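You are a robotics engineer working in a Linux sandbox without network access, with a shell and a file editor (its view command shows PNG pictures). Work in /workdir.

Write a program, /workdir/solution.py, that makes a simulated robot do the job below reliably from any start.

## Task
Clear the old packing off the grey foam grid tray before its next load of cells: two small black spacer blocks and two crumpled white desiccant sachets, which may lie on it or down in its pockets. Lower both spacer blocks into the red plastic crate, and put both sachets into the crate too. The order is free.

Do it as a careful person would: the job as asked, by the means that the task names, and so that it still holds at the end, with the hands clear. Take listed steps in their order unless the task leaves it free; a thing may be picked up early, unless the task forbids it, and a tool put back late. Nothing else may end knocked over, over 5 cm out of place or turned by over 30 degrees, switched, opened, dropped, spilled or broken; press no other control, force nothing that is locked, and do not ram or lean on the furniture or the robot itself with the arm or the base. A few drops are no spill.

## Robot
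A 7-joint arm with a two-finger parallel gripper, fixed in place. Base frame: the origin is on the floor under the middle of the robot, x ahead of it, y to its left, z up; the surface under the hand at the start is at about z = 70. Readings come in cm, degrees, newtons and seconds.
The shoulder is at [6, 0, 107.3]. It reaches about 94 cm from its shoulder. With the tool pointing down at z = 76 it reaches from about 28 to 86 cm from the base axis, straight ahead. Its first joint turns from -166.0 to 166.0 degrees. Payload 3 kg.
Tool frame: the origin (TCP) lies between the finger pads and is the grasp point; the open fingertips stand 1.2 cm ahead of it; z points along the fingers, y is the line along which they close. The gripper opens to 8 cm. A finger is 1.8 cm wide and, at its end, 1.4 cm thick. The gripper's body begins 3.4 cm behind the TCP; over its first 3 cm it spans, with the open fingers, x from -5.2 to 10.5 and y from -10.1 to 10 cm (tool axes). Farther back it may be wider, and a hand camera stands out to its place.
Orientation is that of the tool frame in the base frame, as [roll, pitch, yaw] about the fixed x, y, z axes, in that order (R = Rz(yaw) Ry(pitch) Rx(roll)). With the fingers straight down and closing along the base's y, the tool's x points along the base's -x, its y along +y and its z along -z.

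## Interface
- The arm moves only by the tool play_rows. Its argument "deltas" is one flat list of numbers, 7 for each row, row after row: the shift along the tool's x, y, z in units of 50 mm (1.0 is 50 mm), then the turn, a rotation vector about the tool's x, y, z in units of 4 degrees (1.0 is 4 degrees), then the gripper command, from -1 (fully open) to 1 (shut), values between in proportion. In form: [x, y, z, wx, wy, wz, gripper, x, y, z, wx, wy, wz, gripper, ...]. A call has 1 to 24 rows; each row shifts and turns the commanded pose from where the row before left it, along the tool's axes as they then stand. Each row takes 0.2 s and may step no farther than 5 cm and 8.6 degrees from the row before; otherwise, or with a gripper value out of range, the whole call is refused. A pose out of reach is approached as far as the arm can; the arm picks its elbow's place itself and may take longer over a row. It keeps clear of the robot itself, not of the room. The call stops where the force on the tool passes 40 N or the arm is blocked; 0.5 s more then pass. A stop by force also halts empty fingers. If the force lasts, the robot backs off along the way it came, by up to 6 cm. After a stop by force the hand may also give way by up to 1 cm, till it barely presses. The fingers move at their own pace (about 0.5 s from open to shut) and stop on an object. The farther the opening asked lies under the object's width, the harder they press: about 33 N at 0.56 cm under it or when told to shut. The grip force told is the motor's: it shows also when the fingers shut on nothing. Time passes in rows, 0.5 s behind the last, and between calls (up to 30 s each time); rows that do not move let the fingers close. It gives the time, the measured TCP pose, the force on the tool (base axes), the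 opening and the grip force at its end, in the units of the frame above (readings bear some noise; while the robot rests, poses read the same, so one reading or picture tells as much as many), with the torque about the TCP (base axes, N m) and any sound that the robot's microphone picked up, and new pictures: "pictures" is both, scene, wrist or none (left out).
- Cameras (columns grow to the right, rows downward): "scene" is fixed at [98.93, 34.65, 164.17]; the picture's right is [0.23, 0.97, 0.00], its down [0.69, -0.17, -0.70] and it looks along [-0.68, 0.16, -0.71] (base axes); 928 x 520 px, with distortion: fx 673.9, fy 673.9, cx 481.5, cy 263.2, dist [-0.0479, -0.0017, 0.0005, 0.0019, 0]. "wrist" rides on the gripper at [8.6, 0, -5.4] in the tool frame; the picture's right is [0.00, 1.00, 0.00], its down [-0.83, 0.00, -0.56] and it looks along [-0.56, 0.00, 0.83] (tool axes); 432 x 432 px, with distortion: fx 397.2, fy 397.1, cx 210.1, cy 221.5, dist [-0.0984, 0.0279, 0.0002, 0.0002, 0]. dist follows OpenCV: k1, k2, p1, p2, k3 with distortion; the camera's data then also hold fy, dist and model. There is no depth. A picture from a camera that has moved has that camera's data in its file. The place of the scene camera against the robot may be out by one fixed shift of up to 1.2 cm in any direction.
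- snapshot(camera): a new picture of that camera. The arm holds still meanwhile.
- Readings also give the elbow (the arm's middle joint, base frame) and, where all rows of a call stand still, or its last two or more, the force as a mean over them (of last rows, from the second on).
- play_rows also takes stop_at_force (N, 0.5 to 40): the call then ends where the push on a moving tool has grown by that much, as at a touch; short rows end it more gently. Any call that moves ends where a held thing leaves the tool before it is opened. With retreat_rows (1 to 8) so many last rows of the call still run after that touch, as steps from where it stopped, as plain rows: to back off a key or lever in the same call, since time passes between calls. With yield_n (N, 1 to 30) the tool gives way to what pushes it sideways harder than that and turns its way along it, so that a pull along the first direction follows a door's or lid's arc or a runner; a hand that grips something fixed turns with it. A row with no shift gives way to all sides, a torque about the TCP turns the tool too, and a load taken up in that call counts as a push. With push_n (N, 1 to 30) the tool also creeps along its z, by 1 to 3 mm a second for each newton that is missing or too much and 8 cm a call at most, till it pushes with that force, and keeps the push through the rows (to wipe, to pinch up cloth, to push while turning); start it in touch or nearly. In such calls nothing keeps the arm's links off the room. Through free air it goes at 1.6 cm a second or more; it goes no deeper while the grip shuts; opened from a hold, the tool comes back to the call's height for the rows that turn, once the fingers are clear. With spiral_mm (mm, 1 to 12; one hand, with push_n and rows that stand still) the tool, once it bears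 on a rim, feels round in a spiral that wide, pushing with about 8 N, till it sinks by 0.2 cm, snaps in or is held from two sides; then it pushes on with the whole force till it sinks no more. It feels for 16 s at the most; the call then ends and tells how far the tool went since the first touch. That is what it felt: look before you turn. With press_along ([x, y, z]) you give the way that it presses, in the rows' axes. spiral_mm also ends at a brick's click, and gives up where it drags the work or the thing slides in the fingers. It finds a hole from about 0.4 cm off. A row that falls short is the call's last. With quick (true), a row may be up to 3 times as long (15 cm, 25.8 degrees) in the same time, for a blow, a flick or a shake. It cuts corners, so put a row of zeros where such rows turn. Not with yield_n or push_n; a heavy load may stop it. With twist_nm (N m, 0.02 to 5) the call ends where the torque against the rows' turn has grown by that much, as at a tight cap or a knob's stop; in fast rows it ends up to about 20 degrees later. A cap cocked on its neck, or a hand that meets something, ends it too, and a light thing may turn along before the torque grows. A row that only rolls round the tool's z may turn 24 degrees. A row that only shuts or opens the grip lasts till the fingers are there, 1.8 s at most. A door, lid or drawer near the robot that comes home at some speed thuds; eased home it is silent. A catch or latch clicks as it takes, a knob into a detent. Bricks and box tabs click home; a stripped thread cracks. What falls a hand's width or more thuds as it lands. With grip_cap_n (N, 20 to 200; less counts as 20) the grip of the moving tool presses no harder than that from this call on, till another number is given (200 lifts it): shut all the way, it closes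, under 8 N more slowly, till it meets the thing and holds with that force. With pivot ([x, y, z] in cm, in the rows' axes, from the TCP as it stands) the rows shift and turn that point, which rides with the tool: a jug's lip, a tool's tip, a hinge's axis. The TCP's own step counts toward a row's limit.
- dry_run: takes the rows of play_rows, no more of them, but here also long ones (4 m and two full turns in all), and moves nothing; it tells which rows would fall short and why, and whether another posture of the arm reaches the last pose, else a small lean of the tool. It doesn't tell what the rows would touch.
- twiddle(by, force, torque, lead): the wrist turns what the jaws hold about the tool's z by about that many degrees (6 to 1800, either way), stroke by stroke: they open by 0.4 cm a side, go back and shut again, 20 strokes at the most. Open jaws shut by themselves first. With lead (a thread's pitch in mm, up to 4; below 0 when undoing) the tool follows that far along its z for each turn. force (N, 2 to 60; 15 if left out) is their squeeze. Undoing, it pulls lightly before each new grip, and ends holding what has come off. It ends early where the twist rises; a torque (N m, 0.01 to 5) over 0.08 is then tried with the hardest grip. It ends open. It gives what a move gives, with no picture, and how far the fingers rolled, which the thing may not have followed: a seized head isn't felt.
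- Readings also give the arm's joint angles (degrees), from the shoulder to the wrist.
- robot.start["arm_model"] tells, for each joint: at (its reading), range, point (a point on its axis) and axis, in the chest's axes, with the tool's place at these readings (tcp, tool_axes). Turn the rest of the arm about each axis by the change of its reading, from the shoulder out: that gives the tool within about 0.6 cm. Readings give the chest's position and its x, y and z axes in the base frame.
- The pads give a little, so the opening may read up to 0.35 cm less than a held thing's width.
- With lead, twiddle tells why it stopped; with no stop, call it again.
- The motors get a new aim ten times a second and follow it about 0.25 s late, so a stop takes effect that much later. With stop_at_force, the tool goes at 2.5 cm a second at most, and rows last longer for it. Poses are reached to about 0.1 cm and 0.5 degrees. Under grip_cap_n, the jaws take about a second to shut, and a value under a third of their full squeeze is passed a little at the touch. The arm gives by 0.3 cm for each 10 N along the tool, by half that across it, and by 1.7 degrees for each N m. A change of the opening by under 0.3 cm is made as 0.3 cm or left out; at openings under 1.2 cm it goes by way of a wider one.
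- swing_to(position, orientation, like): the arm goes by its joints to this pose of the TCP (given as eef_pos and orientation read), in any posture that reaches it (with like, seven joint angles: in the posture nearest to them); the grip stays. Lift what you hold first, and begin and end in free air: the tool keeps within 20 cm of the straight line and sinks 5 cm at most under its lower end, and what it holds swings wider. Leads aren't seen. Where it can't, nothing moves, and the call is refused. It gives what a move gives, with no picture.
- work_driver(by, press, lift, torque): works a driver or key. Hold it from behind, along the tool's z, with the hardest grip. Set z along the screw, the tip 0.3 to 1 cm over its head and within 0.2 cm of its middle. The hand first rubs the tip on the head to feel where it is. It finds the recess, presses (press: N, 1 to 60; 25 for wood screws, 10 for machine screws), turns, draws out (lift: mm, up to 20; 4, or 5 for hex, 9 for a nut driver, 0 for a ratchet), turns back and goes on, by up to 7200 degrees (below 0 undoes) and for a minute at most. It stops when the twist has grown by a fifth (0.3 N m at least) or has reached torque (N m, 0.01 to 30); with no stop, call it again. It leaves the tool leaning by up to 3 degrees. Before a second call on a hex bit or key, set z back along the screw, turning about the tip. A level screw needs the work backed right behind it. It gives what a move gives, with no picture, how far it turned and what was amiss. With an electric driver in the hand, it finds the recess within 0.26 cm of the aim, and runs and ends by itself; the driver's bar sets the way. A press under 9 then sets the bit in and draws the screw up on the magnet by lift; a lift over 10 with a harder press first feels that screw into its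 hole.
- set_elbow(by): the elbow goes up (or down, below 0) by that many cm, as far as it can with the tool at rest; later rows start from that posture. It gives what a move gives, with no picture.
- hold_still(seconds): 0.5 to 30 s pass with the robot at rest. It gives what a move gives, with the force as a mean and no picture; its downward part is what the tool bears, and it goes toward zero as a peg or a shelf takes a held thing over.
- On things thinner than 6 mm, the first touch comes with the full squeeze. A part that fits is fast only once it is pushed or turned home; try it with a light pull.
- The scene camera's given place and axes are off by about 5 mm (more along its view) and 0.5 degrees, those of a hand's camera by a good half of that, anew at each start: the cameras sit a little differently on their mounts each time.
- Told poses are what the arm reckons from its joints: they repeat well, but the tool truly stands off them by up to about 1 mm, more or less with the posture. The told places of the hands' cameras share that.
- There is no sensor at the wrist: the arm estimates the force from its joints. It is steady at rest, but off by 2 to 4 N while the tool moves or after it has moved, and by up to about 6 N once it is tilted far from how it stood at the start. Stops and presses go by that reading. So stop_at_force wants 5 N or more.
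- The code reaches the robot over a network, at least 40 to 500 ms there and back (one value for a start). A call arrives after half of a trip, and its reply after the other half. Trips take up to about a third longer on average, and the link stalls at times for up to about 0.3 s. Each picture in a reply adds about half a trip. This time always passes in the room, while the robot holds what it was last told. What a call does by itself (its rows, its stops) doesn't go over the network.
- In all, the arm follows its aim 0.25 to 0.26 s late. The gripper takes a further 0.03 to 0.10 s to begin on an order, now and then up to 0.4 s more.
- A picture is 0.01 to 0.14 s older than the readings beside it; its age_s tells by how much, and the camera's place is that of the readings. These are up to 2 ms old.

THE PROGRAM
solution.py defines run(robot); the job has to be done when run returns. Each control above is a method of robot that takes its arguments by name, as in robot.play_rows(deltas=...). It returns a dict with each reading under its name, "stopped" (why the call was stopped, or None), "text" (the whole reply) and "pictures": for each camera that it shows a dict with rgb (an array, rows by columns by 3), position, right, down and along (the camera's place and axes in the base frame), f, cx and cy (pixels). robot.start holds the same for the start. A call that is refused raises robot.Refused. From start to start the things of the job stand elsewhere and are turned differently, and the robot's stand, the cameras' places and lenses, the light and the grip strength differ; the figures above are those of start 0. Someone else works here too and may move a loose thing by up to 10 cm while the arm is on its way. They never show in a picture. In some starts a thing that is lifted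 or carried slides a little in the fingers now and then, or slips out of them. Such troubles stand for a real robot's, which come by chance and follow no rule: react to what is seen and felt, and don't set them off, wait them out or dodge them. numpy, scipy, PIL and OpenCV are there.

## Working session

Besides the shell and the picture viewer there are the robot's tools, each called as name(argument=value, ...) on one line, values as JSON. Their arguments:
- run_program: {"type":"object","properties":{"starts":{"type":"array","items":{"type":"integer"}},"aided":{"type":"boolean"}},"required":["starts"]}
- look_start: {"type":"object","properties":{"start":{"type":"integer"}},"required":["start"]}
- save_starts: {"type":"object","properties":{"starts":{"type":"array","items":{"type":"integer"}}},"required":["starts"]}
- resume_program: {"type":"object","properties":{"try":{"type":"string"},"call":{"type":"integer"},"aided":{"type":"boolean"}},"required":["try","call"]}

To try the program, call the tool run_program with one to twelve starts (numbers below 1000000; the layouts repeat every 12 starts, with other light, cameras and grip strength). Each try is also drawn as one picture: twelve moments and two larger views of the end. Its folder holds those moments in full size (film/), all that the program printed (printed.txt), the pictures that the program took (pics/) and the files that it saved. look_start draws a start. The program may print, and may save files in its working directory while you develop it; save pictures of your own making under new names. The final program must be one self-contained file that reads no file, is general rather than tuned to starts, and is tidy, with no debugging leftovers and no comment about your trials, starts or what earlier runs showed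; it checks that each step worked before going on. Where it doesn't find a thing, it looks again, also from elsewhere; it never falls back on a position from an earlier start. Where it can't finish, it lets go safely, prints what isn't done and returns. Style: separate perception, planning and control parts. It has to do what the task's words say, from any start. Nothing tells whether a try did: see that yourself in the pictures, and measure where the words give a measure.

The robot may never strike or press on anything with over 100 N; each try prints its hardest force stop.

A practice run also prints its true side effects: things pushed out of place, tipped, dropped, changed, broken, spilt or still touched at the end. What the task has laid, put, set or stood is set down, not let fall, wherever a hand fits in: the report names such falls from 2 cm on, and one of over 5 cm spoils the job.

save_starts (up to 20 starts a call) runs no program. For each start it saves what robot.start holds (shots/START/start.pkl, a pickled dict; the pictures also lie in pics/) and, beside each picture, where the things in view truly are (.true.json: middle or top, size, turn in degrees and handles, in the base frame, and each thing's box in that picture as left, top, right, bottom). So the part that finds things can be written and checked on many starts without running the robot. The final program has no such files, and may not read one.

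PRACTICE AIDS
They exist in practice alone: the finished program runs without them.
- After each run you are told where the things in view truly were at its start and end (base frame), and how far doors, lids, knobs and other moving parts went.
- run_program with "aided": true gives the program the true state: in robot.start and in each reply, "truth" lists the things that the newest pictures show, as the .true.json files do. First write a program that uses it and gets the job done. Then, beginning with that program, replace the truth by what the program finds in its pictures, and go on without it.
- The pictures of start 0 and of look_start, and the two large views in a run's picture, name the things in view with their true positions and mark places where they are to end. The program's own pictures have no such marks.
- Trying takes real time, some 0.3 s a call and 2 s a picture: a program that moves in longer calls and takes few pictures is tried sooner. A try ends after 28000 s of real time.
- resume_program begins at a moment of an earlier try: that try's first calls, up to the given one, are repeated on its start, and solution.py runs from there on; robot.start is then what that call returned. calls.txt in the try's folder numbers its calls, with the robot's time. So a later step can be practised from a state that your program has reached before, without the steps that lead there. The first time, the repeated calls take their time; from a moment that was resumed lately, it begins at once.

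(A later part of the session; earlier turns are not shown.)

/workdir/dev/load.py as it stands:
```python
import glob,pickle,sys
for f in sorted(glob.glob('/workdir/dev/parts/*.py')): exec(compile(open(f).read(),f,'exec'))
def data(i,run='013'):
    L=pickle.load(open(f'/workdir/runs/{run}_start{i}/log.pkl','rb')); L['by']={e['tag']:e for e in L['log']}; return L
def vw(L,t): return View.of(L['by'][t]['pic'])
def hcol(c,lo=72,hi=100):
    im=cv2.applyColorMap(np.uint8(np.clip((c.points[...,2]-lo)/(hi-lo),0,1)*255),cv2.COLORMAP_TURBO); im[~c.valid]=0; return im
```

```bash
cd /workdir; cat dev/parts/31_job.py; cat dev/devwrap.py; cat dev/rl.py dev/jt.py dev/ed.py
```

```text
class Setback(Exception):
    """A step did not work; the job goes on from what the next pictures show."""


@dataclass(frozen=True, eq=False)
class Load:
    """What the hand holds: its kind, its shape in the tool's axes and the fingers' width on it."""
    kind: str
    shape: np.ndarray
    width: float


class Job:
    """Finds the packing, brings it to the crate piece by piece and checks every step."""

    MOST_STEPS = 60
    MOST_TRIES = 7

    def __init__(self, robot):
        self.start = robot.start
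        self.arm = Arm(robot)
        self.site = Site()
        self.kinematics = Kinematics(robot.start)
        self.planner = Planner(self.site, self.kinematics, self.arm)
        self.mount_error = np.zeros(6)
        self.scene_crate = None
        self.load = None
        self.grasp_opening = FULL_OPENING
        self.done = dict.fromkeys(WANTED, 0)
        self.tries = []
        self.refused_places = []
        self.search_centre = self.kinematics.shoulder

    # ---- moving and looking

    def go(self, *waypoints, **options):
        if not self.arm.move(*waypoints, **options):
            raise Setback(f"a move was stopped: {self.arm.stopped}")

    def wrist_view(self):
        return View.of(self.arm.picture()).remounted(self.mount_error)

    def aim(self, target, range_, **wishes):
        plan = self.planner.view(target, range_, **wishes) or self.planner.view(target, range_ + 10, **wishes)
        if plan is not None:
            self.go(*plan.route, plan.goal)
        return plan is not None

    def scan(self, target, range_, **wishes):
        """The cloud from two pictures of a target, or None where the camera cannot get there."""
        base = 1.5 + range_ / 10
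        if not self.aim(target, range_, base=base, **wishes):
            return None
        left = self.wrist_view()
        self.go(self.arm.pose + np.r_[base * tool_axes(self.arm.pose)[:, 1], 0, 0, 0])
        right = self.wrist_view()
        return stereo(left, right) if distance(left.position, right.position) > base / 2 else None

    def examine(self, target, range_, radius, least_score, **wishes):
        cloud = self.scan(target, range_, **wishes)
        if cloud is not None:
            self.site.take_in(cloud, target, radius, least_score)
        return cloud is not None

    # ---- getting to know the place

    def get_bearings(self):
        """Find the tray and the crate, and learn how the hand camera sits on its mount."""
        site, level, axis = self.site, TABLE_HEIGHT + TRAY_THICKNESS, self.kinematics.shoulder[:2]
        scene = View.of(self.start["pictures"]["scene"])
        site.crate = fit_crate([scene], level, in_hand=False)
        toward = (self.arm.pose[:2] if site.crate is None else site.crate.centre) - axis
        for turn in (0, -25, 25, -50, 50, -75, 75):
            target = at_height(axis + np.clip(np.linalg.norm(toward) - 30, 40, 60) * heading(bearing(toward) + turn), level)
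            cloud = self.scan(target, 44.0, azimuth=bearing(toward) + turn)
            if cloud is not None:
                scene = View.of(self.arm.picture("scene")) if site.crate is None else scene
                site.crate = site.crate or fit_crate([scene], level, in_hand=False) or fit_crate(cloud.views, level)
                site.tray = find_tray(cloud) if site.crate else None
                if site.tray is not None:
                    break
        else:
            raise Setback("the tray and the crate were not found")
        site.take_in(cloud, target, 20.0, 0.55)
        self.calibrate_camera(cloud, target)
        views = [view.remounted(self.mount_error) for view in cloud.views]
        self.measure_crate(views)
        self.scene_crate = fit_crate([scene], site.tray.top, site.crate, in_hand=False)
        site.take_in(stereo(*views), target, 20.0, 0.55)

    def calibrate_camera(self, cloud, target):
        tray, views = self.site.tray, []
        for turn, slant, range_ in ((0, 5, 27), (-80, 25, 28), (0, 40, 30), (80, 30, 28)):
            if self.aim(target, range_, azimuth=bearing(target - self.kinematics.shoulder) + turn, slant=slant):
                views.append(self.wrist_view())
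        found = calibrate(views + list(cloud.views), tray, target)
        if found is not None:
            self.mount_error, self.site.tray = found[0], replace(tray, top=found[1])

    def measure_crate(self, views=()):
        """Fit the crate to pictures of its two nearest corners."""
        crate, views = self.site.crate, list(views)
        corners = crate.world(combinations((-0.3, 0.3), (-0.3, 0.3)) * CRATE_OUTER)
        for corner in corners[np.argsort(distance(corners, self.kinematics.shoulder))[:2]]:
            if self.aim(at_height(corner, crate.rim + 0.1), 36.0, slant=20.0):
                views.append(self.wrist_view())
        self.site.crate = fit_crate(views, self.site.tray.top, crate) or crate

    def crate_has_moved(self):
        view = View.of(self.arm.picture("scene"))
        outline = red_outline(view)
        if self.scene_crate is None or outline is None or len(outline) == 0:
            return False
        beyond = self.scene_crate.outside(view.on_level(outline, self.scene_crate.rim), view.position)
        if np.mean(beyond > 1.5) < 0.12:
            return False
        self.site.crate = self.scene_crate = fit_crate([view], self.site.tray.top, in_hand=False) or self.site.crate
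        return True

    def search(self):
        """Look at one more part of the tray; False when there is none left."""
        target = self.site.next_place(self.search_centre, self.kinematics.shoulder)
        if target is not None and not self.examine(target, 42.0, 21.0, 0.55):
            self.site.searched |= distance(self.site.spots, target) < 10.0
        return target is not None

    def search_near(self, place):
        self.search_centre = place
        self.site.forget_search(place, 35.0)

    def look_in_crate(self, place, **wishes):
        crate = self.site.crate
        target = at_height(crate.world(np.clip(crate.local(place), [-5, -8], [5, 8])), crate.floor + 2.0)
        self.examine(target, 40.0, 24.0, 0.6, slant=5.0, **wishes)

    def arrived_in_crate(self, kind, place):
        """Look whether the crate holds something of this kind that it did not hold before."""
        before = KDTree(np.vstack([np.zeros((1, 2)), *[thing.points[:, :2] for thing in self.site.stored(kind)]]))
        for target, turn in ((place, 0), (self.site.crate.centre, 90), (2 * self.site.crate.centre - place, 90)):
            self.look_in_crate(target, azimuth=self.arm.pose[3] + turn if turn else None)
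            for thing in self.site.stored(kind):
                new = thing.points[before.query(thing.points[:, :2])[0] > 1.5]
                if len(np.unique(np.round(new[:, :2]), axis=0)) > 15:
                    return True
        return False

    # ---- picking up

    def tries_on(self, thing):
        return [pose for centre, pose in self.tries if distance(centre, thing.centre) < 1.2]

    def choose(self):
        """The next thing to fetch: blocks first, and whatever gave trouble last."""
        waiting = [thing for thing in self.site.loose() if len(self.tries_on(thing)) < self.MOST_TRIES]
        return min(waiting, default=None, key=lambda thing: (
            len(self.tries_on(thing)) // 2, thing.kind != "block", distance(thing.centre, self.arm.pose)))

    def inspect(self, thing):
        """The thing as a close look shows it now."""
        wish = self.site.tray.yaw + 90 * (thing.kind == "sachet" or len(self.tries_on(thing)) % 2)
        wish = self.arm.pose[3] + wrap(wish - self.arm.pose[3], 180)
        if not self.examine(at_height(thing.centre, thing.top - 2.0), 26.0, 11.0, 0.58, azimuth=wish, slant=12.0):
            self.tries.append((thing.centre, None))
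            raise Setback(f"no close look at a {thing.kind}")
        near = [other for other in self.site.loose() if other.kind == thing.kind and distance(other.centre, thing.centre) < 11.0]
        if not near:
            self.tries.append((thing.centre, None))
            self.search_near(thing.centre)
            raise Setback(f"a {thing.kind} is not where it was seen")
        return min(near, key=lambda other: distance(other.centre, thing.centre))

    def pick_up(self, thing):
        thing = self.inspect(thing)
        tried = [pose for pose in self.tries_on(thing) if pose is not None]
        plan = self.planner.grasp(thing, tried)
        if thing.kind == "block" and (plan is None or len(tried) >= 2) and self.rake(thing):
            return
        if plan is None:
            self.tries += [(thing.centre, None)] * 2
            raise Setback(f"no room to grasp a {thing.kind}")
        self.tries.append((thing.centre, plan.goal))
        self.grasp_opening = plan.opening
        hover = max(thing.top, self.site.tray.top) + FINGER_TIP + 0.9 - plan.goal[2]
        self.go(*plan.route)
        self.go(plan.goal + UP * hover, step=2.0)
        if not tried and not thing.still_shown(self.wrist_view(), self.site.tray):
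            raise Setback(f"a {thing.kind} was moved")
        if plan.opening < FULL_OPENING:
            self.arm.set_opening(plan.opening)
        block = thing.kind == "block"
        self.arm.move(plan.goal, step=0.3 if block else 0.5, stop_at_force=7 if block else 12)
        if not self.arm.is_at(plan.goal, 0.45 if block else 1.5):
            raise Setback(f"the fingers did not get round a {thing.kind}")
        if not self.arm.set_opening(0.0, ramp=2 if block else 10):
            self.arm.set_opening(0.0)
        if not (np.abs(np.array(thing.size[:2]) - self.arm.width).min() < 0.5 if block else self.arm.width > 1.0):
            raise Setback(f"the fingers shut to {self.arm.width} cm on a {thing.kind}")
        self.load = Load(thing.kind, carried_shape(thing, self.arm.pose), self.arm.width)
        self.site.things.remove(thing)
        self.refused_places = []

    def rake(self, block):
        """Draw a block away from its pocket's end, where no finger fits behind it."""
        plan, stroke = self.planner.rake(block)
        if plan is None:
            return False
        self.tries.append((block.centre, None))
        self.go(*plan.route)
        self.arm.set_opening(0.0)
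        self.go(plan.goal + UP * (self.site.tray.top - block.top + 1.0), step=2.0)
        self.go(plan.goal + UP * 0.6, step=0.4, stop_at_force=7)
        self.arm.move(plan.goal - UP * 0.8, step=0.08, stop_at_force=5)
        self.arm.move(self.arm.pose - UP * 0.22, step=0.05)
        self.arm.move(self.arm.pose + stroke, step=1.5)
        self.withdraw()
        return True

    # ---- setting down

    def carry(self, *waypoints, **options):
        """Move with the load; False where the motion was stopped with the load still held."""
        arrived = self.arm.move(*waypoints, **options)
        if not arrived and "left the tool" in self.arm.stopped:
            self.arm.set_opening(0.0)
        if self.arm.width < (self.load.width - 0.7 if self.load.kind == "block" else 0.4):
            kind, place, self.load = self.load.kind, self.arm.pose[:2], None
            self.withdraw()
            self.account_for(kind, place, self.site.crate.covers(place, 8.0))
            raise Setback(f"a {kind} slipped out of the fingers")
        return arrived

    def account_for(self, kind, place, maybe_in_crate):
        if maybe_in_crate and self.arrived_in_crate(kind, place):
            self.done[kind] += 1
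        else:
            self.search_near(place)

    def set_down(self):
        kind, crate = self.load.kind, self.site.crate
        plan = self.planner.set_down(kind, self.load.shape, self.refused_places)
        if plan is None:
            self.put_back()
            raise Setback(f"no place in the crate can be reached with a {kind}")
        if not (self.carry(plan.route[0]) and self.carry(*plan.route[1:])):
            raise Setback(f"a carry was stopped: {self.arm.stopped}")
        if self.crate_has_moved():
            self.measure_crate()
            self.look_in_crate(self.site.crate.centre)
            raise Setback("the crate was moved")
        bottom = plan.goal - UP * min(OVERTRAVEL[kind], plan.goal[2] - crate.floor - FINGER_TIP - 0.2)
        early = 1.6 if kind == "block" else 3.5
        if self.carry(plan.goal + UP * early, step=1.5):
            self.carry(bottom, step=0.2 if kind == "block" else 0.3, stop_at_force=6)
        if self.arm.pose[2] > plan.goal[2] + early + 0.2:
            self.refused_places.append(plan.goal)
            raise Setback(f"a {kind} was held up above the crate's floor")
        self.let_go()
        self.account_for(kind, plan.goal[:2], True)

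    def put_back(self):
        """Stand the load on whatever is under it and let go."""
        floor = self.site.tray.top - POCKET_DEPTH + FINGER_TIP
        self.arm.move(self.arm.pose + UP * (floor - self.arm.pose[2]), step=0.3, stop_at_force=6)
        self.let_go()

    def let_go(self):
        self.arm.set_opening(FULL_OPENING, ramp=4)
        self.load = None
        self.withdraw()

    def withdraw(self):
        """Rise straight up until the hand is free, with open fingers unless they hold a load."""
        if self.load is None and self.arm.opening < self.grasp_opening and self.arm.width > 0.4:
            self.arm.set_opening(self.grasp_opening, ramp=3)
        shape = hand_shape(FULL_OPENING) if self.load is None else np.vstack([hand_shape(FULL_OPENING), self.load.shape])
        free = Obstacles(self.site, self.site.things, 2.0).lowest(self.arm.pose[None], shape)[0] + 2.0
        if self.site.crate is not None and self.site.crate.covers(self.arm.pose):
            free = max(free, self.site.crate.rim + 3.0)
        if free > self.arm.pose[2]:
            self.arm.move(self.arm.pose + UP * (free - self.arm.pose[2]), step=2.5)
        if self.load is None and self.arm.opening < FULL_OPENING:
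            self.arm.set_opening(FULL_OPENING)

    # ---- the whole job

    def missing(self):
        return {kind: count - self.done[kind] for kind, count in WANTED.items() if self.done[kind] < count}

    def step(self):
        """Do the next thing that is needed; False when there is nothing left to do."""
        if self.site.tray is None:
            self.get_bearings()
        elif self.load is not None:
            self.set_down()
        else:
            loose = [thing.kind for thing in self.site.loose()]
            if any(loose.count(kind) < count for kind, count in self.missing().items()) and self.search():
                return True
            thing = self.choose()
            if thing is None:
                return False
            self.pick_up(thing)
        return True

    def clear_tray(self, refused):
        for _ in range(self.MOST_STEPS):
            try:
                if not self.step():
                    break
            except (Setback, refused) as setback:
                print(f"Setback: {setback}")
                self.withdraw()
        if self.load is not None:
            self.put_back()
        for kind, count in self.missing().items():
            print(f"Not done: {count} {kind}(s) not seen in the crate.")
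        if not self.missing():
            print("Done: both spacer blocks and both sachets are in the crate.")


def run(robot):
    Job(robot).clear_tray(robot.Refused)


# ---- development wrapper (not part of the final program)
import pickle as _pk, time as _tm, traceback as _tb
_run = run
class _Proxy:
    def __init__(s, robot):
        s.r, s.start, s.Refused, s.log = robot, robot.start, robot.Refused, []
    def __getattr__(s, name):
        def call(**k):
            o = getattr(s.r, name)(**k)
            c = dict(o)
            if o.get('pictures'):
                c['pictures'] = {n: {a: (cv2.imencode('.png', np.ascontiguousarray(b))[1] if a == 'rgb' else b) for a, b in p.items()} for n, p in o['pictures'].items()}
            s.log.append((name, k, c))
            if name != 'snapshot':
                opt = {a: b for a, b in k.items() if a != 'deltas'}
                _T.append(f"   {len(s.log)} t{o['t']:.1f} n{len(k.get('deltas', []))//7} {opt or ''} {o['eef_pos']} {np.round(reading_to_pose(o, 0)[3:5])} w{o['grip_width']} F{o['contact_force']} {(o['stopped'] or '')[:70]}")
            return o
        return call
_T = []
def _fmt(x):
    if isinstance(x, Block): return f"Block({np.round(x.centre,1)},{x.yaw:.0f},{x.size},{x.base:.1f},{x.score:.2f})"
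    if isinstance(x, Sachet): return f"Sachet({np.round(x.centre,1)},{x.yaw:.0f},top {x.top:.1f})"
    if isinstance(x, Plan): return f"Plan({np.round(x.goal,1)},{x.opening:.1f},z {x.route[0][2]:.1f})"
    if isinstance(x, (list, tuple)): return '[' + ','.join(_fmt(y) for y in x[:6]) + ']'
    if isinstance(x, np.ndarray): return str(np.round(x, 1)) if x.size < 8 else '..'
    if isinstance(x, float): return f"{x:.2f}"
    return str(x) if isinstance(x, (int, str, bool, np.bool_)) or x is None else '.'
def _trace(cls, name, after=None):
    f = getattr(cls, name)
    def g(self, *a, **k):
        if cls is Job: _T.append(f"> {name}({','.join(_fmt(x) for x in a)})")
        try: r = f(self, *a, **k)
        except Setback as e:
            _T.append(f"! {name}: {e}"); raise
        if after or cls is not Job or r is not None: _T.append(f"< {name} = {_fmt(r)} {after(self) if after else ''}")
        return r
    setattr(cls, name, g)
for _n in ('pick_up', 'set_down', 'rake', 'search', 'arrived_in_crate', 'crate_has_moved', 'put_back'): _trace(Job, _n)
_trace(Job, 'calibrate_camera', lambda j: f"{np.round(j.mount_error,2)} top {j.site.tray.top:.2f}")
_trace(Job, 'measure_crate', lambda j: f"{np.round(j.site.crate.centre,1)} {j.site.crate.yaw:.1f}")
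_trace(Site, 'take_in', lambda s: _fmt(s.things) + f" clutter {len(s.clutter)}")
for _n in ('grasp', 'set_down', 'rake'): _trace(Planner, _n)
_trace(Sachet, 'print_match'); _trace(Block, 'still_shown')
_print = print
_S = []
def print(text):
    _T.append('## ' + text); _S.append(text.replace('Setback: ', '').replace('the fingers ', '')[:46])
def run(robot):
    p = _Proxy(robot)
    try: _run(p)
    except Exception: _T.append(_tb.format_exc()); _print(_tb.format_exc()[-400:])
    finally:
        _print('; '.join(f'{_S.count(x)}x {x}' for x in dict.fromkeys(_S)))
        open('trace.txt', 'w').write('\n'.join(_T) + '\n')
        _pk.dump(dict(start=robot.start, log=p.log), open('log.pkl', 'wb'))
exec(open('/workdir/dev/load.py').read())
np.set_printoptions(precision=1,suppress=True,linewidth=200)
import re
class Log:
    def __init__(s,run):
        s.dir=f'/workdir/runs/{run}'; d=pickle.load(open(s.dir+'/log.pkl','rb')); s.start,s.log=d['start'],d['log']
        m=re.search(r'calibrate_camera = None \[(.*?)\] top ([\d.]+)',open(s.dir+'/trace.txt').read())
        s.err=np.array(m.group(1).split(),float) if m else np.zeros(6); s.top=float(m.group(2)) if m else 80
    def pic(s,n):
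        name,p=next(iter(s.log[n-1][2]['pictures'].items())); p=dict(p); p['rgb']=cv2.imdecode(p['rgb'],1) if 'rgb' in p else cv2.imread(sorted(glob.glob(s.dir+'/pics/*.png'))[2+sum(e[0]=='snapshot' for e in s.log[:n-1])])[...,::-1].copy(); return p
    def view(s,n): return View.of(s.pic(n)).remounted(s.err)
    def truth(s,n):
        T=s.log[n-1][2].get('truth'); return T['things'] if isinstance(T,dict) else T
def sheet(ims,n=4,f=1.0):
    ims=list(ims)
    while len(ims)%n: ims.append(np.zeros_like(ims[0]))
    cv2.imwrite('/workdir/dev/sheet.png',cv2.resize(np.vstack([np.hstack(ims[i:i+n]) for i in range(0,len(ims),n)]),None,fx=f,fy=f,interpolation=cv2.INTER_AREA))
class End(Exception): pass
class Replay:
    class Refused(Exception): pass
    def __init__(s,run,until=10**9):
        s.L=Log(run); s.start=s.L.start; s.n=0; s.until=until
    def __getattr__(s,name):
        def call(**k):
            if s.n>=min(len(s.L.log),s.until) or s.L.log[s.n][0]!=name: raise End(f'{s.n} {name}')
            s.n+=1; o=dict(s.L.log[s.n-1][2])
            if name=='snapshot': o['pictures']={k['camera']:s.L.pic(s.n)}
            return o
        return call
exec(open('/workdir/dev/rl.py').read())
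np.set_printoptions(precision=0)
def swivel(K,q):
    P,A,_,_=K.chain(q); d=P[5]-K.shoulder; d/=np.linalg.norm(d); left=np.cross([0,0,1.],d); left/=np.linalg.norm(left); up=np.cross(d,left); e=P[3]-K.shoulder
    return np.degrees(np.arctan2(e@left,e@up))
if __name__=='__main__' and len(sys.argv)>1:
  L=Log(sys.argv[1]); K=Kinematics(L.start); lo,hi=int(sys.argv[2]),int(sys.argv[3])
  for n,(name,k,o) in enumerate([('s',{'deltas':[0]*70},L.start)]+L.log):
    if name!='snapshot' and lo<=n<=hi and len(k.get('deltas',[0]*70))>28:
        p=reading_to_pose(o,0); q=np.array(o['joint angles'])
        print(n,f"r{distance(p,K.shoulder):.0f} b{bearing(p-K.shoulder):.0f} z{p[2]:.0f} az{p[3]:.0f} l{p[4]:.0f}",q.astype(int).tolist(),f"sw{swivel(K,q):.0f}")
def sub(p,*pairs):
    p='/workdir/dev/parts/'+p; s=open(p).read()
    for a,b in pairs:
        assert a in s,(p,a); s=s.replace(a,b)
    open(p,'w').write(s)
```

```bash
cd /workdir; cat dev/parts/10_view.py dev/parts/11_tray.py dev/parts/12_crate.py
```

```text
# ====================================================================================== perception

@dataclass(eq=False)
class View:
    """A picture and the camera that took it; the columns of axes are right, down and along."""
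    rgb: np.ndarray
    position: np.ndarray
    axes: np.ndarray
    lens: tuple

    @classmethod
    def of(cls, picture):
        axes = np.column_stack([picture[name] for name in ("right", "down", "along")])
        lens = (picture["f"], picture.get("fy", picture["f"]), picture["cx"], picture["cy"],
                *picture.get("dist", np.zeros(5)))
        return cls(np.asarray(picture["rgb"]), np.asarray(picture["position"], float), axes, lens)

    def remounted(self, error):
        """The view with a mounting error put right: a shift and a rotation vector in camera axes."""
        turn = Rotation.from_rotvec(error[3:], degrees=True).as_matrix()
        return replace(self, position=self.position + self.axes @ error[:3], axes=self.axes @ turn)

    def project(self, points):
        fx, fy, cx, cy, k1, k2, p1, p2, k3 = self.lens
        local = (points - self.position) @ self.axes
        x, y = np.moveaxis(np.clip(local[..., :2] / np.maximum(local[..., 2:], 1e-3), -1.2, 1.2), -1, 0)
        r2 = x * x + y * y
        radial = 1 + r2 * (k1 + r2 * (k2 + r2 * k3))
        return np.stack([fx * (x * radial + 2 * p1 * x * y + p2 * (r2 + 2 * x * x)) + cx,
                         fy * (y * radial + 2 * p2 * x * y + p1 * (r2 + 2 * y * y)) + cy], axis=-1)

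    def on_level(self, pixels, z):
        """Where the rays through these pixels meet a level."""
        fx, fy, cx, cy, *distortion = self.lens
        matrix = np.array([[fx, 0, cx], [0, fy, cy], [0, 0, 1.0]])
        flat = cv2.undistortPoints(np.asarray(pixels, float).reshape(-1, 1, 2), matrix, np.array(distortion))
        rays = at_height(flat[:, 0], 1.0) @ self.axes.T
        return self.position + rays * ((z - self.position[2]) / rays[:, 2])[:, None]

    def sample(self, points, image=None):
        """The picture's values at a two-dimensional array of points."""
        pixels = self.project(points).astype(np.float32)
        image = self.rgb if image is None else image
        return cv2.remap(image, pixels, None, cv2.INTER_LINEAR, borderMode=cv2.BORDER_REPLICATE)

    def shows(self, points, border=3):
        """Which points fall inside the picture and clear of the open fingers."""
        column, row = np.moveaxis(self.project(points), -1, 0)
        height, width = self.rgb.shape[:2]
        inside = (column > border) & (column < width - border) & (row > border) & (row < height - border)
        local = (points - self.position) @ self.axes
        fingers = (np.abs(local[..., 0]) > 0.30 * local[..., 2]) & (local[..., 1] > 0.235 * local[..., 2])
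        return inside & ~fingers

    def grey(self, blur=0.6):
        return cv2.GaussianBlur(self.rgb.astype(np.float32).mean(axis=2), (0, 0), blur)

    def brightness(self):
        """The level of the picture's well lit parts."""
        return float(np.percentile(self.rgb[::4, ::4].mean(axis=2), 85))


@dataclass(eq=False)
class Cloud:
    """Points measured by stereo, laid out as a picture, with their colours and the two views."""
    points: np.ndarray
    colours: np.ndarray
    valid: np.ndarray
    views: tuple


def likeness(first, second, window=(7, 7)):
    """The correlation of two pictures around each pixel, kept low where they are plain."""
    def covariance(a, b):
        return cv2.blur(a * b, window) - cv2.blur(a, window) * cv2.blur(b, window)

    first, second = first.astype(float), second.astype(float)
    return covariance(first, second) / np.sqrt((covariance(first, first) + 1) * (covariance(second, second) + 1))


def stereo(left, right, nearest=13.0):
    """The cloud from two views a small step apart along the picture's rows."""
    base = right.position - left.position
    across = base / np.linalg.norm(base)
    down = np.cross(left.axes[:, 2], across)
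    down /= np.linalg.norm(down)
    focal, (height, width) = left.lens[0], left.rgb.shape[:2]
    reach = focal * np.linalg.norm(base)
    span = 16 * int(np.ceil(reach / nearest / 16))
    column, row = np.meshgrid(np.arange(-span, width) - width / 2, np.arange(height) - height / 2)
    rays = (column[..., None] * across + row[..., None] * down) / focal + np.cross(across, down)
    first, second = (view.sample(view.position + rays, cv2.GaussianBlur(view.rgb, (0, 0), 0.6)) for view in (left, right))
    matcher = cv2.StereoSGBM_create(0, span, 5, P1=300, P2=2400, disp12MaxDiff=1, preFilterCap=31,
                                    uniquenessRatio=8, speckleWindowSize=120, speckleRange=1,
                                    mode=cv2.STEREO_SGBM_MODE_HH)
    gain = 1.0
    for _ in range(2):
        disparity = matcher.compute(first, cv2.convertScaleAbs(second, alpha=gain))[:, span:] / 16.0
        points = left.position + rays[:, span:] * (reach / np.maximum(disparity, 1.0))[..., None]
        greys = [view.sample(points, view.grey()) + 1 for view in (left, right)]
        valid = (disparity > 1) & (points[..., 2] > TABLE_HEIGHT - 10) & left.shows(points) & right.shows(points)
        valid &= likeness(*greys) > 0.35
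        if valid.any():
            gain = float(np.median((greys[0] / greys[1])[valid]))
    return Cloud(points, first[:, span:].astype(np.float32), valid, (left, right))
@dataclass(frozen=True, eq=False)
class Tray(Frame):
    """The grid of pockets, centred on one of them, and the height of the foam's top."""
    top: float

    def pocket_index(self, points):
        return np.round(self.local(points) / POCKET_PITCH)

    def pocket_offset(self, points):
        return wrap(self.local(points), POCKET_PITCH)

    def in_pocket(self, points, margin=0.0):
        return np.all(np.abs(self.pocket_offset(points)) < POCKET / 2 - margin, axis=-1)

    def height(self, points, margin=0.0):
        return self.top - POCKET_DEPTH * self.in_pocket(points, margin)


def find_tray(cloud):
    """The tray from the two levels and the period of its pockets, or None."""
    points = cloud.points[cloud.valid & ~is_red(cloud.colours)][::7]
    levels = TABLE_HEIGHT + TRAY_THICKNESS + np.arange(-5.0, 5.0, 0.1)
    counts = [np.sum(np.abs(points[:, 2] - level) < 0.4) for level in levels]
    top = points[np.abs(points[:, 2] - levels[np.argmax(counts)]) < 0.8]
    if len(top) < 500:
        return None
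    level = float(np.median(top[:, 2]))
    floor = points[np.abs(points[:, 2] - level + POCKET_DEPTH) < 0.8]
    if len(floor) < 200:
        return None

    def candidate(yaw):
        frame = Frame(floor[:, :2].mean(axis=0), yaw)
        waves = [np.exp(2j * np.pi * frame.local(part) / POCKET_PITCH).mean(axis=0) for part in (floor, top)]
        return Tray(frame.world(np.angle(waves[0] - waves[1]) / (2 * np.pi) * POCKET_PITCH), yaw, level)

    def agreement(tray):
        return tray.in_pocket(floor).mean() - tray.in_pocket(top).mean()

    tray = max((candidate(yaw) for yaw in np.arange(-90.0, 90.0, 1.5)), key=agreement)
    tray = max((Tray(tray.world(step[:2]), tray.yaw + step[2], level)
                for step in combinations(np.arange(-1.5, 1.6, 0.3), np.arange(-2, 2.1, 0.4), (-1.5, 0, 1.5))),
               key=agreement)
    return tray if agreement(tray) > 0.6 else None


def refine_tray(tray, views, around, span=1.0, turn=2.0):
    """The tray laid more exactly on the rims of the pockets that the views show around a place."""
    offsets = np.arange(-span - 0.5, span + 0.51, 0.05)
    home = tray.pocket_index(around)
    centre = home * POCKET_PITCH
    found = []
    for view in views:
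        shade = np.log(view.grey() + 8)
        for *index, axis, side in combinations(range(-2, 3), range(-1, 2), (0, 1), (-1, 1)):
            normal = np.eye(2)[int(axis)] * side
            tangent = np.abs(normal[::-1])
            for part in (-0.22, 0.22):
                middle = (home + index) * POCKET_PITCH + normal * (POCKET / 2 + 0.15) + tangent * POCKET * part
                run = np.linspace(-0.2, 0.2, 24)[:, None, None] * tangent * POCKET
                points = at_height(tray.world(middle + run + offsets[:, None] * normal), tray.top)
                if not view.shows(points).all():
                    continue
                slope = np.median(ndimage.gaussian_filter1d(view.sample(points, shade), 1.5, order=1), axis=0)
                peak = 10 + np.argmax(slope[10:-10])
                if slope[peak] > 0.012:
                    arm = middle - centre
                    found.append([*normal, np.radians(arm[0] * normal[1] - arm[1] * normal[0]), offsets[peak]])
    if len(found) < 6:
        return tray
    found = np.array(found)
    step = np.zeros(3)
    for scale in (0.5, 0.15, 0.06):
        step = optimize.least_squares(
            lambda s: np.r_[found[:, :3] @ s - found[:, 3], 0.05 * s / [span, span, turn]],
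            step, loss="cauchy", f_scale=scale).x
    return Tray(tray.world(centre + step[:2]), tray.yaw + step[2], tray.top)


def calibrate(views, tray, around):
    """The hand camera's mounting error and the tray's height, from the foam's speckle seen from several sides."""
    cell, half, search = 0.06, 22, 28
    ticks = np.arange(-14, 14, cell)
    plan = at_height(tray.world(tray.local(around) + np.stack(np.meshgrid(ticks, ticks), axis=-1)), tray.top)
    flats = [view.sample(plan, view.grey()) for view in views]
    flats = [flat - cv2.GaussianBlur(flat, (0, 0), 6) for flat in flats]
    usable = [ndimage.minimum_filter(view.shows(plan) & ~tray.in_pocket(plan, -0.1), 2 * half + 1) for view in views]
    edge, matches = half + search, [[] for _ in views]
    for row, column in combinations(*[range(edge, len(ticks) - edge, 14)] * 2).astype(int):
        patch = flats[0][row - half:row + half + 1, column - half:column + half + 1]
        for k in range(1, len(views)):
            if usable[0][row, column] and usable[k][row, column]:
                window = flats[k][row - edge:row + edge + 1, column - edge:column + edge + 1]
                scores = cv2.matchTemplate(window, patch, cv2.TM_CCOEFF_NORMED)
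                if scores.max() > 0.5:
                    weights = np.maximum(scores - 0.9 * scores.max(), 0)
                    shift = (np.array(ndimage.center_of_mass(weights))[::-1] - search) * cell
                    twin = at_height(tray.world(tray.local(plan[row, column]) + shift), tray.top)
                    matches[k].append([views[0].project(plan[row, column]), views[k].project(twin)])
    pairs = [(view, np.array(pixels)) for view, pixels in zip(views, matches) if len(pixels) >= 8]
    if len(pairs) < 2:
        return None

    def misfit(unknown):
        error, top = unknown[:6], tray.top + unknown[6]
        gaps = [views[0].remounted(error).on_level(pixels[:, 0], top) - view.remounted(error).on_level(pixels[:, 1], top)
                for view, pixels in pairs]
        return np.r_[np.vstack(gaps)[:, :2].ravel(), 0.15 * unknown]

    unknown = np.zeros(7)
    for scale in (0.5, 0.05):
        unknown = optimize.least_squares(misfit, unknown, loss="soft_l1", f_scale=scale, diff_step=None).x
    if np.median(np.abs(misfit(unknown))) > 0.1:
        return None
    return unknown[:6], tray.top + unknown[6]


@dataclass(frozen=True, eq=False)
class Crate(Frame):
    """The crate, with its short side along the first axis, and the height that it stands at."""
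    base: float

    @property
    def floor(self):
        return self.base + CRATE_FLOOR

    @property
    def rim(self):
        return self.base + CRATE_HEIGHT

    def covers(self, points, margin=0.0):
        return np.all(np.abs(self.local(points)) < CRATE_OUTER / 2 + margin, axis=-1)

    def holds(self, points, margin=0.0):
        return np.all(np.abs(self.local(points)) < CRATE_INNER / 2 - margin, axis=-1)

    def outside(self, points, eye):
        """How far points on the rim's level lie outside the crate's outline as seen from the eye."""
        corners = combinations((-0.5, 0.5), (-0.5, 0.5))
        foot = self.world(corners * (CRATE_OUTER - 2.0))
        foot = eye[:2] + (foot - eye[:2]) * (eye[2] - self.rim) / (eye[2] - self.base)
        sides = ConvexHull(np.vstack([self.world(corners * CRATE_OUTER), foot])).equations
        return (points[:, :2] @ sides[:, :2].T + sides[:, 2]).max(axis=1)


def is_red(colours):
    red, green, blue = np.moveaxis(np.asarray(colours, np.float32), -1, 0)
    return (red > 1.65 * green + 4) & (red > 1.5 * blue + 4) & (green < 1.6 * blue + 6)


def red_outline(view):
    """The pixels on the convex outline of the largest red patch, or None."""
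    mask = is_red(cv2.GaussianBlur(view.rgb, (0, 0), 0.8))
    labels, count = ndimage.label(ndimage.binary_opening(mask, iterations=1), np.ones((3, 3)))
    sizes = np.bincount(labels.ravel())[1:]
    if count == 0 or sizes.max() < 1500:
        return None
    contour = max(cv2.findContours(np.uint8(labels == 1 + sizes.argmax()), cv2.RETR_EXTERNAL, cv2.CHAIN_APPROX_NONE)[0], key=len)
    pixels = contour[::3, 0].astype(float)
    sides = ConvexHull(contour[:, 0]).equations
    on_hull = (pixels @ sides[:, :2].T + sides[:, 2]).max(axis=1) > -4
    inside = np.all((pixels > 3) & (pixels < np.array(mask.shape[::-1]) - 4), axis=1)
    return pixels[on_hull & inside]


def fit_crate(views, base, guess=None, in_hand=True):
    """The crate whose outline matches the red in the views, or None."""
    seen = []
    for view in views:
        pixels = red_outline(view)
        if pixels is not None and len(pixels) > 10 and view.position[2] > base + CRATE_HEIGHT + 5:
            points = view.on_level(pixels, base + CRATE_HEIGHT)
            seen.append((points[view.shows(points)] if in_hand else points, view.position))
    if sum(len(points) for points, _ in seen) < 40:
        return None
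    if guess is None:
        middle = seen[0][0][:, :2]
        starts = [np.r_[(middle.min(axis=0) + middle.max(axis=0)) / 2, yaw] for yaw in range(-90, 90, 20)]
    else:
        starts = [np.r_[guess.centre, guess.yaw]]

    def misfit(unknown, start):
        crate = Crate(unknown[:2], unknown[2], base)
        return np.concatenate([crate.outside(points, eye) for points, eye in seen] + [0.1 * (unknown - start)])

    fits = []
    for start in starts:
        unknown = start
        for scale in (2.0, 0.3):
            fit = optimize.least_squares(misfit, unknown, args=(start,), loss="cauchy", f_scale=scale)
            unknown = fit.x
        fits.append(fit)
    best = min(fits, key=lambda fit: fit.cost)
    return Crate(best.x[:2], best.x[2], base) if np.mean(np.abs(best.fun) < 1.0) > 0.5 else None
```

```bash
cd /workdir; cat dev/parts/13_things.py dev/parts/14_site.py; cat dev/load.py
```

```text
@dataclass(frozen=True, eq=False)
class Block(Frame):
    """A block at rest: its size along the frame's axes and upward, and the level under it."""
    size: tuple
    base: float
    score: float = 0.0
    kind = "block"

    @property
    def top(self):
        return self.base + self.size[2]

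    @property
    def points(self):
        ticks = [np.linspace(-side / 2, side / 2, int(side / 0.25) + 1) for side in self.size[:2]]
        return at_height(self.world(combinations(*ticks)), self.top)

    def underside(self, points):
        return at_height(points[:, :2], self.base)

    def still_shown(self, view, tray):
        match = sharpen_block([view], tray, self)
        return match.score > 0.6 and distance(match.centre, self.centre) < 0.5


@dataclass(frozen=True, eq=False)
class Sachet(Frame):
    """A sachet: its long direction, the points seen on it, their colours and the ground under its middle."""
    points: np.ndarray
    colours: np.ndarray
    ground: float
    kind = "sachet"

    @property
    def top(self):
        return float(np.percentile(self.points[:, 2], 99))

    @property
    def base(self):
        """The lowest that its hidden underside can be, as it may stand in a slot."""
        return max(self.top - SACHET_LENGTH, self.ground - SLOT_DEPTH)

    def underside(self, points):
        """The hidden side under some of its points, taken to bulge where the seen side does."""
        return at_height(points[:, :2], np.minimum(self.base + 0.55 * np.maximum(self.top - points[:, 2], 0), points[:, 2]))

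    def print_match(self, view):
        """How well the print on the side that faces the view lies where it was seen before."""
        near_side = view.shows(self.points) & ((self.points - [*self.centre, self.top - 6]) @ view.axes[:, 2] < 0)
        if near_side.sum() < 100:
            return 1.0
        points, before = self.points[near_side][:20000], self.colours[near_side][:20000]
        now = view.sample(points[None], cv2.GaussianBlur(view.rgb, (0, 0), 2.0))[0]
        return np.corrcoef([np.log((shade[:, 2] + 5.0) / (shade[:, 0] + 5.0)) for shade in (before, now)])[0, 1]

    def still_shown(self, view, tray):
        return self.print_match(view) > 0.2


def visible(view, tray, points):
    """Which points the view shows, allowing for the walls of the pockets."""
    rise = (tray.top - points[..., 2:]) / (view.position[2] - points[..., 2:])
    exits = points + (view.position - points) * rise
    over_pocket = tray.in_pocket(exits, -0.1) & np.all(tray.pocket_index(exits) == tray.pocket_index(points), axis=-1)
    return view.shows(points) & ((rise[..., 0] <= 0) | over_pocket)


def outline_scores(views, tray, block, radius, yaws, cell):
    """For each yaw, the places tried around a block and how much each looks like its top."""
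    count = int((radius + 4.5) / cell)
    ticks = cell * np.arange(-count, count + 1)
    grid = np.stack(np.meshgrid(ticks, ticks), axis=-1)
    near = np.linalg.norm(grid, axis=-1) <= radius
    plan = at_height(block.centre + grid, block.top)
    flats = []
    for view in views:
        colours = view.sample(plan, cv2.GaussianBlur(view.rgb.astype(np.float32), (0, 0), 0.7))
        shade = np.log(colours.mean(axis=2) / view.brightness() + 0.06)
        shown = ndimage.minimum_filter(visible(view, tray, plan), 2 * round(0.15 / cell) + 1)
        flats.append(np.dstack([shade, shown, is_red(colours)]).astype(np.float32))

    def average(values, shown, across, along):
        box = tuple(2 * int(length / cell / 2) + 1 for length in (across, along))
        share = cv2.blur(shown, box)
        return cv2.blur(values * shown, box) / np.maximum(share, 1e-3), share

    def edges(shade, shown, width, length):
        slope = ndimage.gaussian_filter1d(average(shade, shown, 0, 1.0)[0], max(0.6, 0.07 / cell), axis=1, order=1)
        strength = np.abs(slope) / cell
        edge, share = average(strength / (strength + 0.25), shown, 0, 0.9 * length)
        edge = 0.4 + (edge - 0.4) * np.minimum(2 * share, 1)
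        shift = round((width / 2 - 0.04) / cell)
        return np.roll(edge, shift, axis=1) * np.roll(edge, -shift, axis=1)

    width, length = block.size[:2]
    for yaw in yaws:
        turn = cv2.getRotationMatrix2D((count, count), float(yaw), 1.0)
        total = 0.0
        for flat in flats:
            shade, shown, red = cv2.split(cv2.warpAffine(flat, turn, flat.shape[:2]))
            mean, share = average(shade, shown, width - 0.9, length - 0.9)
            rough = np.sqrt(np.abs(average(shade * shade, shown, width - 0.9, length - 0.9)[0] - mean * mean))
            outline = np.abs(edges(shade, shown, width, length) * edges(shade.T, shown.T, length, width).T) ** 0.25
            total += (outline - np.maximum(rough - 0.05, 0) - 2 * np.maximum(mean + 0.15, 0)
                      - average(red, shown, width - 0.9, length - 0.9)[0] - np.maximum(0.4 - share, 0))
        yield yaw, Frame(block.centre, yaw).world(grid[near]), total[near] / len(flats)


def sharpen_block(views, tray, block):
    """The best match for a block's top close to where it is thought to be."""
    for cell, radius, turns in ((0.1, 0.5, np.arange(-6, 7, 2.0)), (0.04, 0.2, np.arange(-1.5, 1.6, 0.75))):
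        block = max((replace(block, centre=places[scores.argmax()], yaw=yaw, score=float(scores.max()))
                     for yaw, places, scores in outline_scores(views, tray, block, radius, block.yaw + turns, cell)),
                    key=lambda match: match.score)
    return block


def side_brightness(views, tray, block):
    """How bright the block's visible sides are against the picture; a real block's are nearly black."""
    values = []
    for axis, sign in combinations((0, 1), (-1, 1)):
        normal = np.eye(2)[int(axis)] * sign
        spots = combinations(np.linspace(-0.35, 0.35, 9), np.linspace(0.25, 0.75, 5))
        points = at_height(block.world((normal / 2 + spots[:, :1] * normal[::-1]) * block.size[:2]),
                           block.base + spots[:, 1] * block.size[2])[None]
        for view in views:
            eye = view.position - points.mean(axis=(0, 1))
            if block.local(view.position) @ normal - block.size[int(axis)] / 2 > 0.15 * np.linalg.norm(eye):
                values.extend(view.sample(points, view.grey())[visible(view, tray, points)] / view.brightness())
    return np.percentile(values, 70) if len(values) > 15 else 0.4


def find_blocks(views, tray, centre, radius, supports):
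    """Blocks around a place. Supports are pairs of a level and a test of where a thing can rest on it."""
    width, length, height = BLOCK
    matches = []
    for base, rests in supports:
        for size in ((width, length, height), (height, length, width), (height, width, length)):
            peaks = []
            for yaw, places, scores in outline_scores(views, tray, Block(centre, 0, size, base), radius, range(0, 180, 9), 0.2):
                good = np.flatnonzero(scores > 0.42)
                corners = Frame(np.zeros(2), yaw).world(combinations((-0.5, 0.5), (-0.5, 0.5)) * size[:2])
                good = good[rests(places[good], places[good, None] + corners)]
                peaks += [Block(places[k], yaw, size, base, float(scores[k])) for k in good]
            for peak in best_apart(peaks, 1.5)[:5]:
                if side_brightness(views, tray, peak) < 0.55:
                    match = sharpen_block(views, tray, peak)
                    doubt = 0.5 * max(side_brightness(views, tray, match) - 0.35, 0) + 0.12 * (size[2] == length)
                    matches.append(replace(match, score=match.score - doubt))
    return [block for block in best_apart(matches, 5.0) if block.score > 0.5]


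def best_apart(blocks, spacing):
    kept = []
    for block in sorted(blocks, key=lambda block: -block.score):
        if all(distance(block.centre, other.centre) > spacing for other in kept):
            kept.append(block)
    return kept


def find_sachets(cloud, ground, top):
    """Pale lumps that stand proud of the ground, a function that gives its height."""
    points, colours = cloud.points[cloud.valid], cloud.colours[cloud.valid]
    shade = colours.mean(axis=1) / cloud.views[0].brightness()
    raised = (~is_red(colours) & (shade > 0.35) & (points[:, 2] > ground(points) + 0.9) & (points[:, 2] < top + 13.5)
              & (distance(points, [0, 0]) > ROBOT_RADIUS))
    if raised.sum() < 200:
        return []
    points, colours, shade, cell = points[raised], colours[raised], shade[raised], 0.4
    cells = tuple(((points[:, :2] - points[:, :2].min(axis=0)) / cell + 4).astype(int).T)
    counts = np.zeros([index.max() + 5 for index in cells])
    np.add.at(counts, cells, 1)
    solid = ndimage.binary_opening(ndimage.binary_closing(counts >= 3, iterations=2), iterations=2)
    labels, count = ndimage.label(solid)
    sachets = []
    for label in range(1, count + 1):
        mine = ndimage.binary_dilation(labels == label, iterations=2)[cells]
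        area = np.sum(labels == label) * cell ** 2
        if 18 < area < 220 and np.median(shade[mine]) > 0.55:
            spread = np.cov(np.argwhere(labels == label).T)
            frame = Frame(np.zeros(2), float(bearing(np.linalg.eigh(spread)[1][:, 1])))
            middle = np.percentile(frame.local(points[mine]), (2, 98), axis=0).mean(axis=0)
            under = ground(frame.world(middle + combinations((-2.0, 0, 2.0), (-1.2, 1.2)))).min()
            sachets.append(Sachet(frame.world(middle), frame.yaw, points[mine], colours[mine], float(under)))
    return sachets


class Site:
    """What the pictures have shown of the work place so far."""

    def __init__(self):
        self.tray = None
        self.crate = None
        self.things = []
        self.clutter = np.zeros((0, 3))
        self.spots = combinations(*[np.arange(-100.0, 101.0, 4.0)] * 2)
        self.near_foam = np.zeros(len(self.spots), bool)
        self.searched = np.zeros(len(self.spots), bool)

    def ground(self, points, tray_margin=0.0, crate_margin=0.0):
        """The height of the tray and the crate, with their walls thickened by the margins."""
        if self.tray is None or self.crate is None:
            return np.full(points.shape[:-1], TABLE_HEIGHT + TRAY_THICKNESS + CRATE_HEIGHT)
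        crate = np.where(self.crate.holds(points, crate_margin), self.crate.floor, self.crate.rim)
        return np.where(self.crate.covers(points, crate_margin), crate, self.tray.height(points, tray_margin))

    def in_sight(self, eyes, places):
        """Whether the crate leaves the line from an eye to a place free."""
        if self.crate is None:
            return np.ones(np.broadcast(eyes, places).shape[:-1], bool)
        line = places + np.linspace(0, 1, 60).reshape(-1, 1, 1) * (eyes - places)
        return ~np.any(self.crate.covers(line) & ~self.crate.holds(line) & (line[..., 2] < self.crate.rim), axis=0)

    def loose(self):
        return [thing for thing in self.things if not self.crate.holds(thing.centre)]

    def stored(self, kind):
        return [thing for thing in self.things if thing.kind == kind and self.crate.holds(thing.centre)]

    def supports(self):
        """The levels that a block can rest on, each with a test of its middle and its corners."""
        tray, crate = self.tray, self.crate
        return [(tray.top - POCKET_DEPTH, lambda middle, corners: tray.in_pocket(middle, 1.0)
                 & tray.in_pocket(corners, -0.4).all(axis=1) & ~crate.covers(middle)),
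                (tray.top, lambda middle, corners: ~tray.in_pocket(middle, 0.3) & ~crate.covers(corners, -1.5).any(axis=1)),
                (crate.floor, lambda middle, corners: crate.holds(corners, -1.0).all(axis=1))]

    def take_in(self, cloud, target, radius, least_score):
        """Bring the things, the clutter and the searched ground around a place up to date with a cloud."""
        def examined(places):
            places = at_height(np.reshape(places, (-1, 2)), self.tray.top + 2.0)
            seen = [view.shows(places, border=30) & self.in_sight(view.position, places) for view in cloud.views]
            return np.all(seen, axis=0) & (distance(places, target) < radius)

        if not self.crate.covers(target):
            self.tray = refine_tray(self.tray, cloud.views, target)
        blocks = find_blocks(cloud.views, self.tray, target[:2], radius, self.supports())
        sachets = find_sachets(cloud, lambda points: self.ground(points, 0.6, 0.6), self.tray.top)
        found = [block for block in blocks if block.score > least_score] + sachets
        things = [thing for thing in found if examined(thing.centre)[0]]
        for thing in [old for old in self.things if not examined(old.centre)[0]] + sachets:
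            if not any(other.kind == thing.kind and distance(other.centre, thing.centre) < 6.0 for other in things):
                things.append(thing)
        self.things = things

        points = cloud.points[cloud.valid]
        foam = points[np.abs(points[:, 2] - self.tray.top) < 0.5][::20]
        self.near_foam |= KDTree(foam[:, :2]).query(self.spots, k=[5])[0][:, 0] < 10.0
        self.searched |= examined(self.spots) | (distance(self.spots, target) < 6.0)

        points = points[(points[:, 2] > self.tray.top + 1.5) & ~self.crate.covers(points, 3.0)]
        cells, counts = np.unique(np.round(points), axis=0, return_counts=True)
        clutter = np.vstack([self.clutter[~examined(self.clutter[:, :2])], cells[counts > 20]])
        for thing in self.things:
            clutter = clutter[distance(clutter, thing.centre) > 9.0]
        self.clutter = clutter

    def forget_search(self, place, radius):
        self.searched &= distance(self.spots, place) > radius

    def next_place(self, around, shoulder):
        """Where to look so as to cover the most unsearched ground near a place, or None."""
        spots = self.spots[self.near_foam & ~self.searched & ~self.crate.covers(self.spots)
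                           & (np.abs(distance(self.spots, shoulder) - 56.0) < 32.0)]
        if len(spots) == 0:
            return None
        gains = np.maximum(1 - (distance(spots[:, None], spots) / 20.0) ** 2, 0) @ np.exp(-distance(spots, around) / 20.0)
        return at_height(spots[gains.argmax()], self.tray.top)


import glob,pickle,sys
for f in sorted(glob.glob('/workdir/dev/parts/*.py')): exec(compile(open(f).read(),f,'exec'))
def data(i,run='013'):
    L=pickle.load(open(f'/workdir/runs/{run}_start{i}/log.pkl','rb')); L['by']={e['tag']:e for e in L['log']}; return L
def vw(L,t): return View.of(L['by'][t]['pic'])
def hcol(c,lo=72,hi=100):
    im=cv2.applyColorMap(np.uint8(np.clip((c.points[...,2]-lo)/(hi-lo),0,1)*255),cv2.COLORMAP_TURBO); im[~c.valid]=0; return im
```

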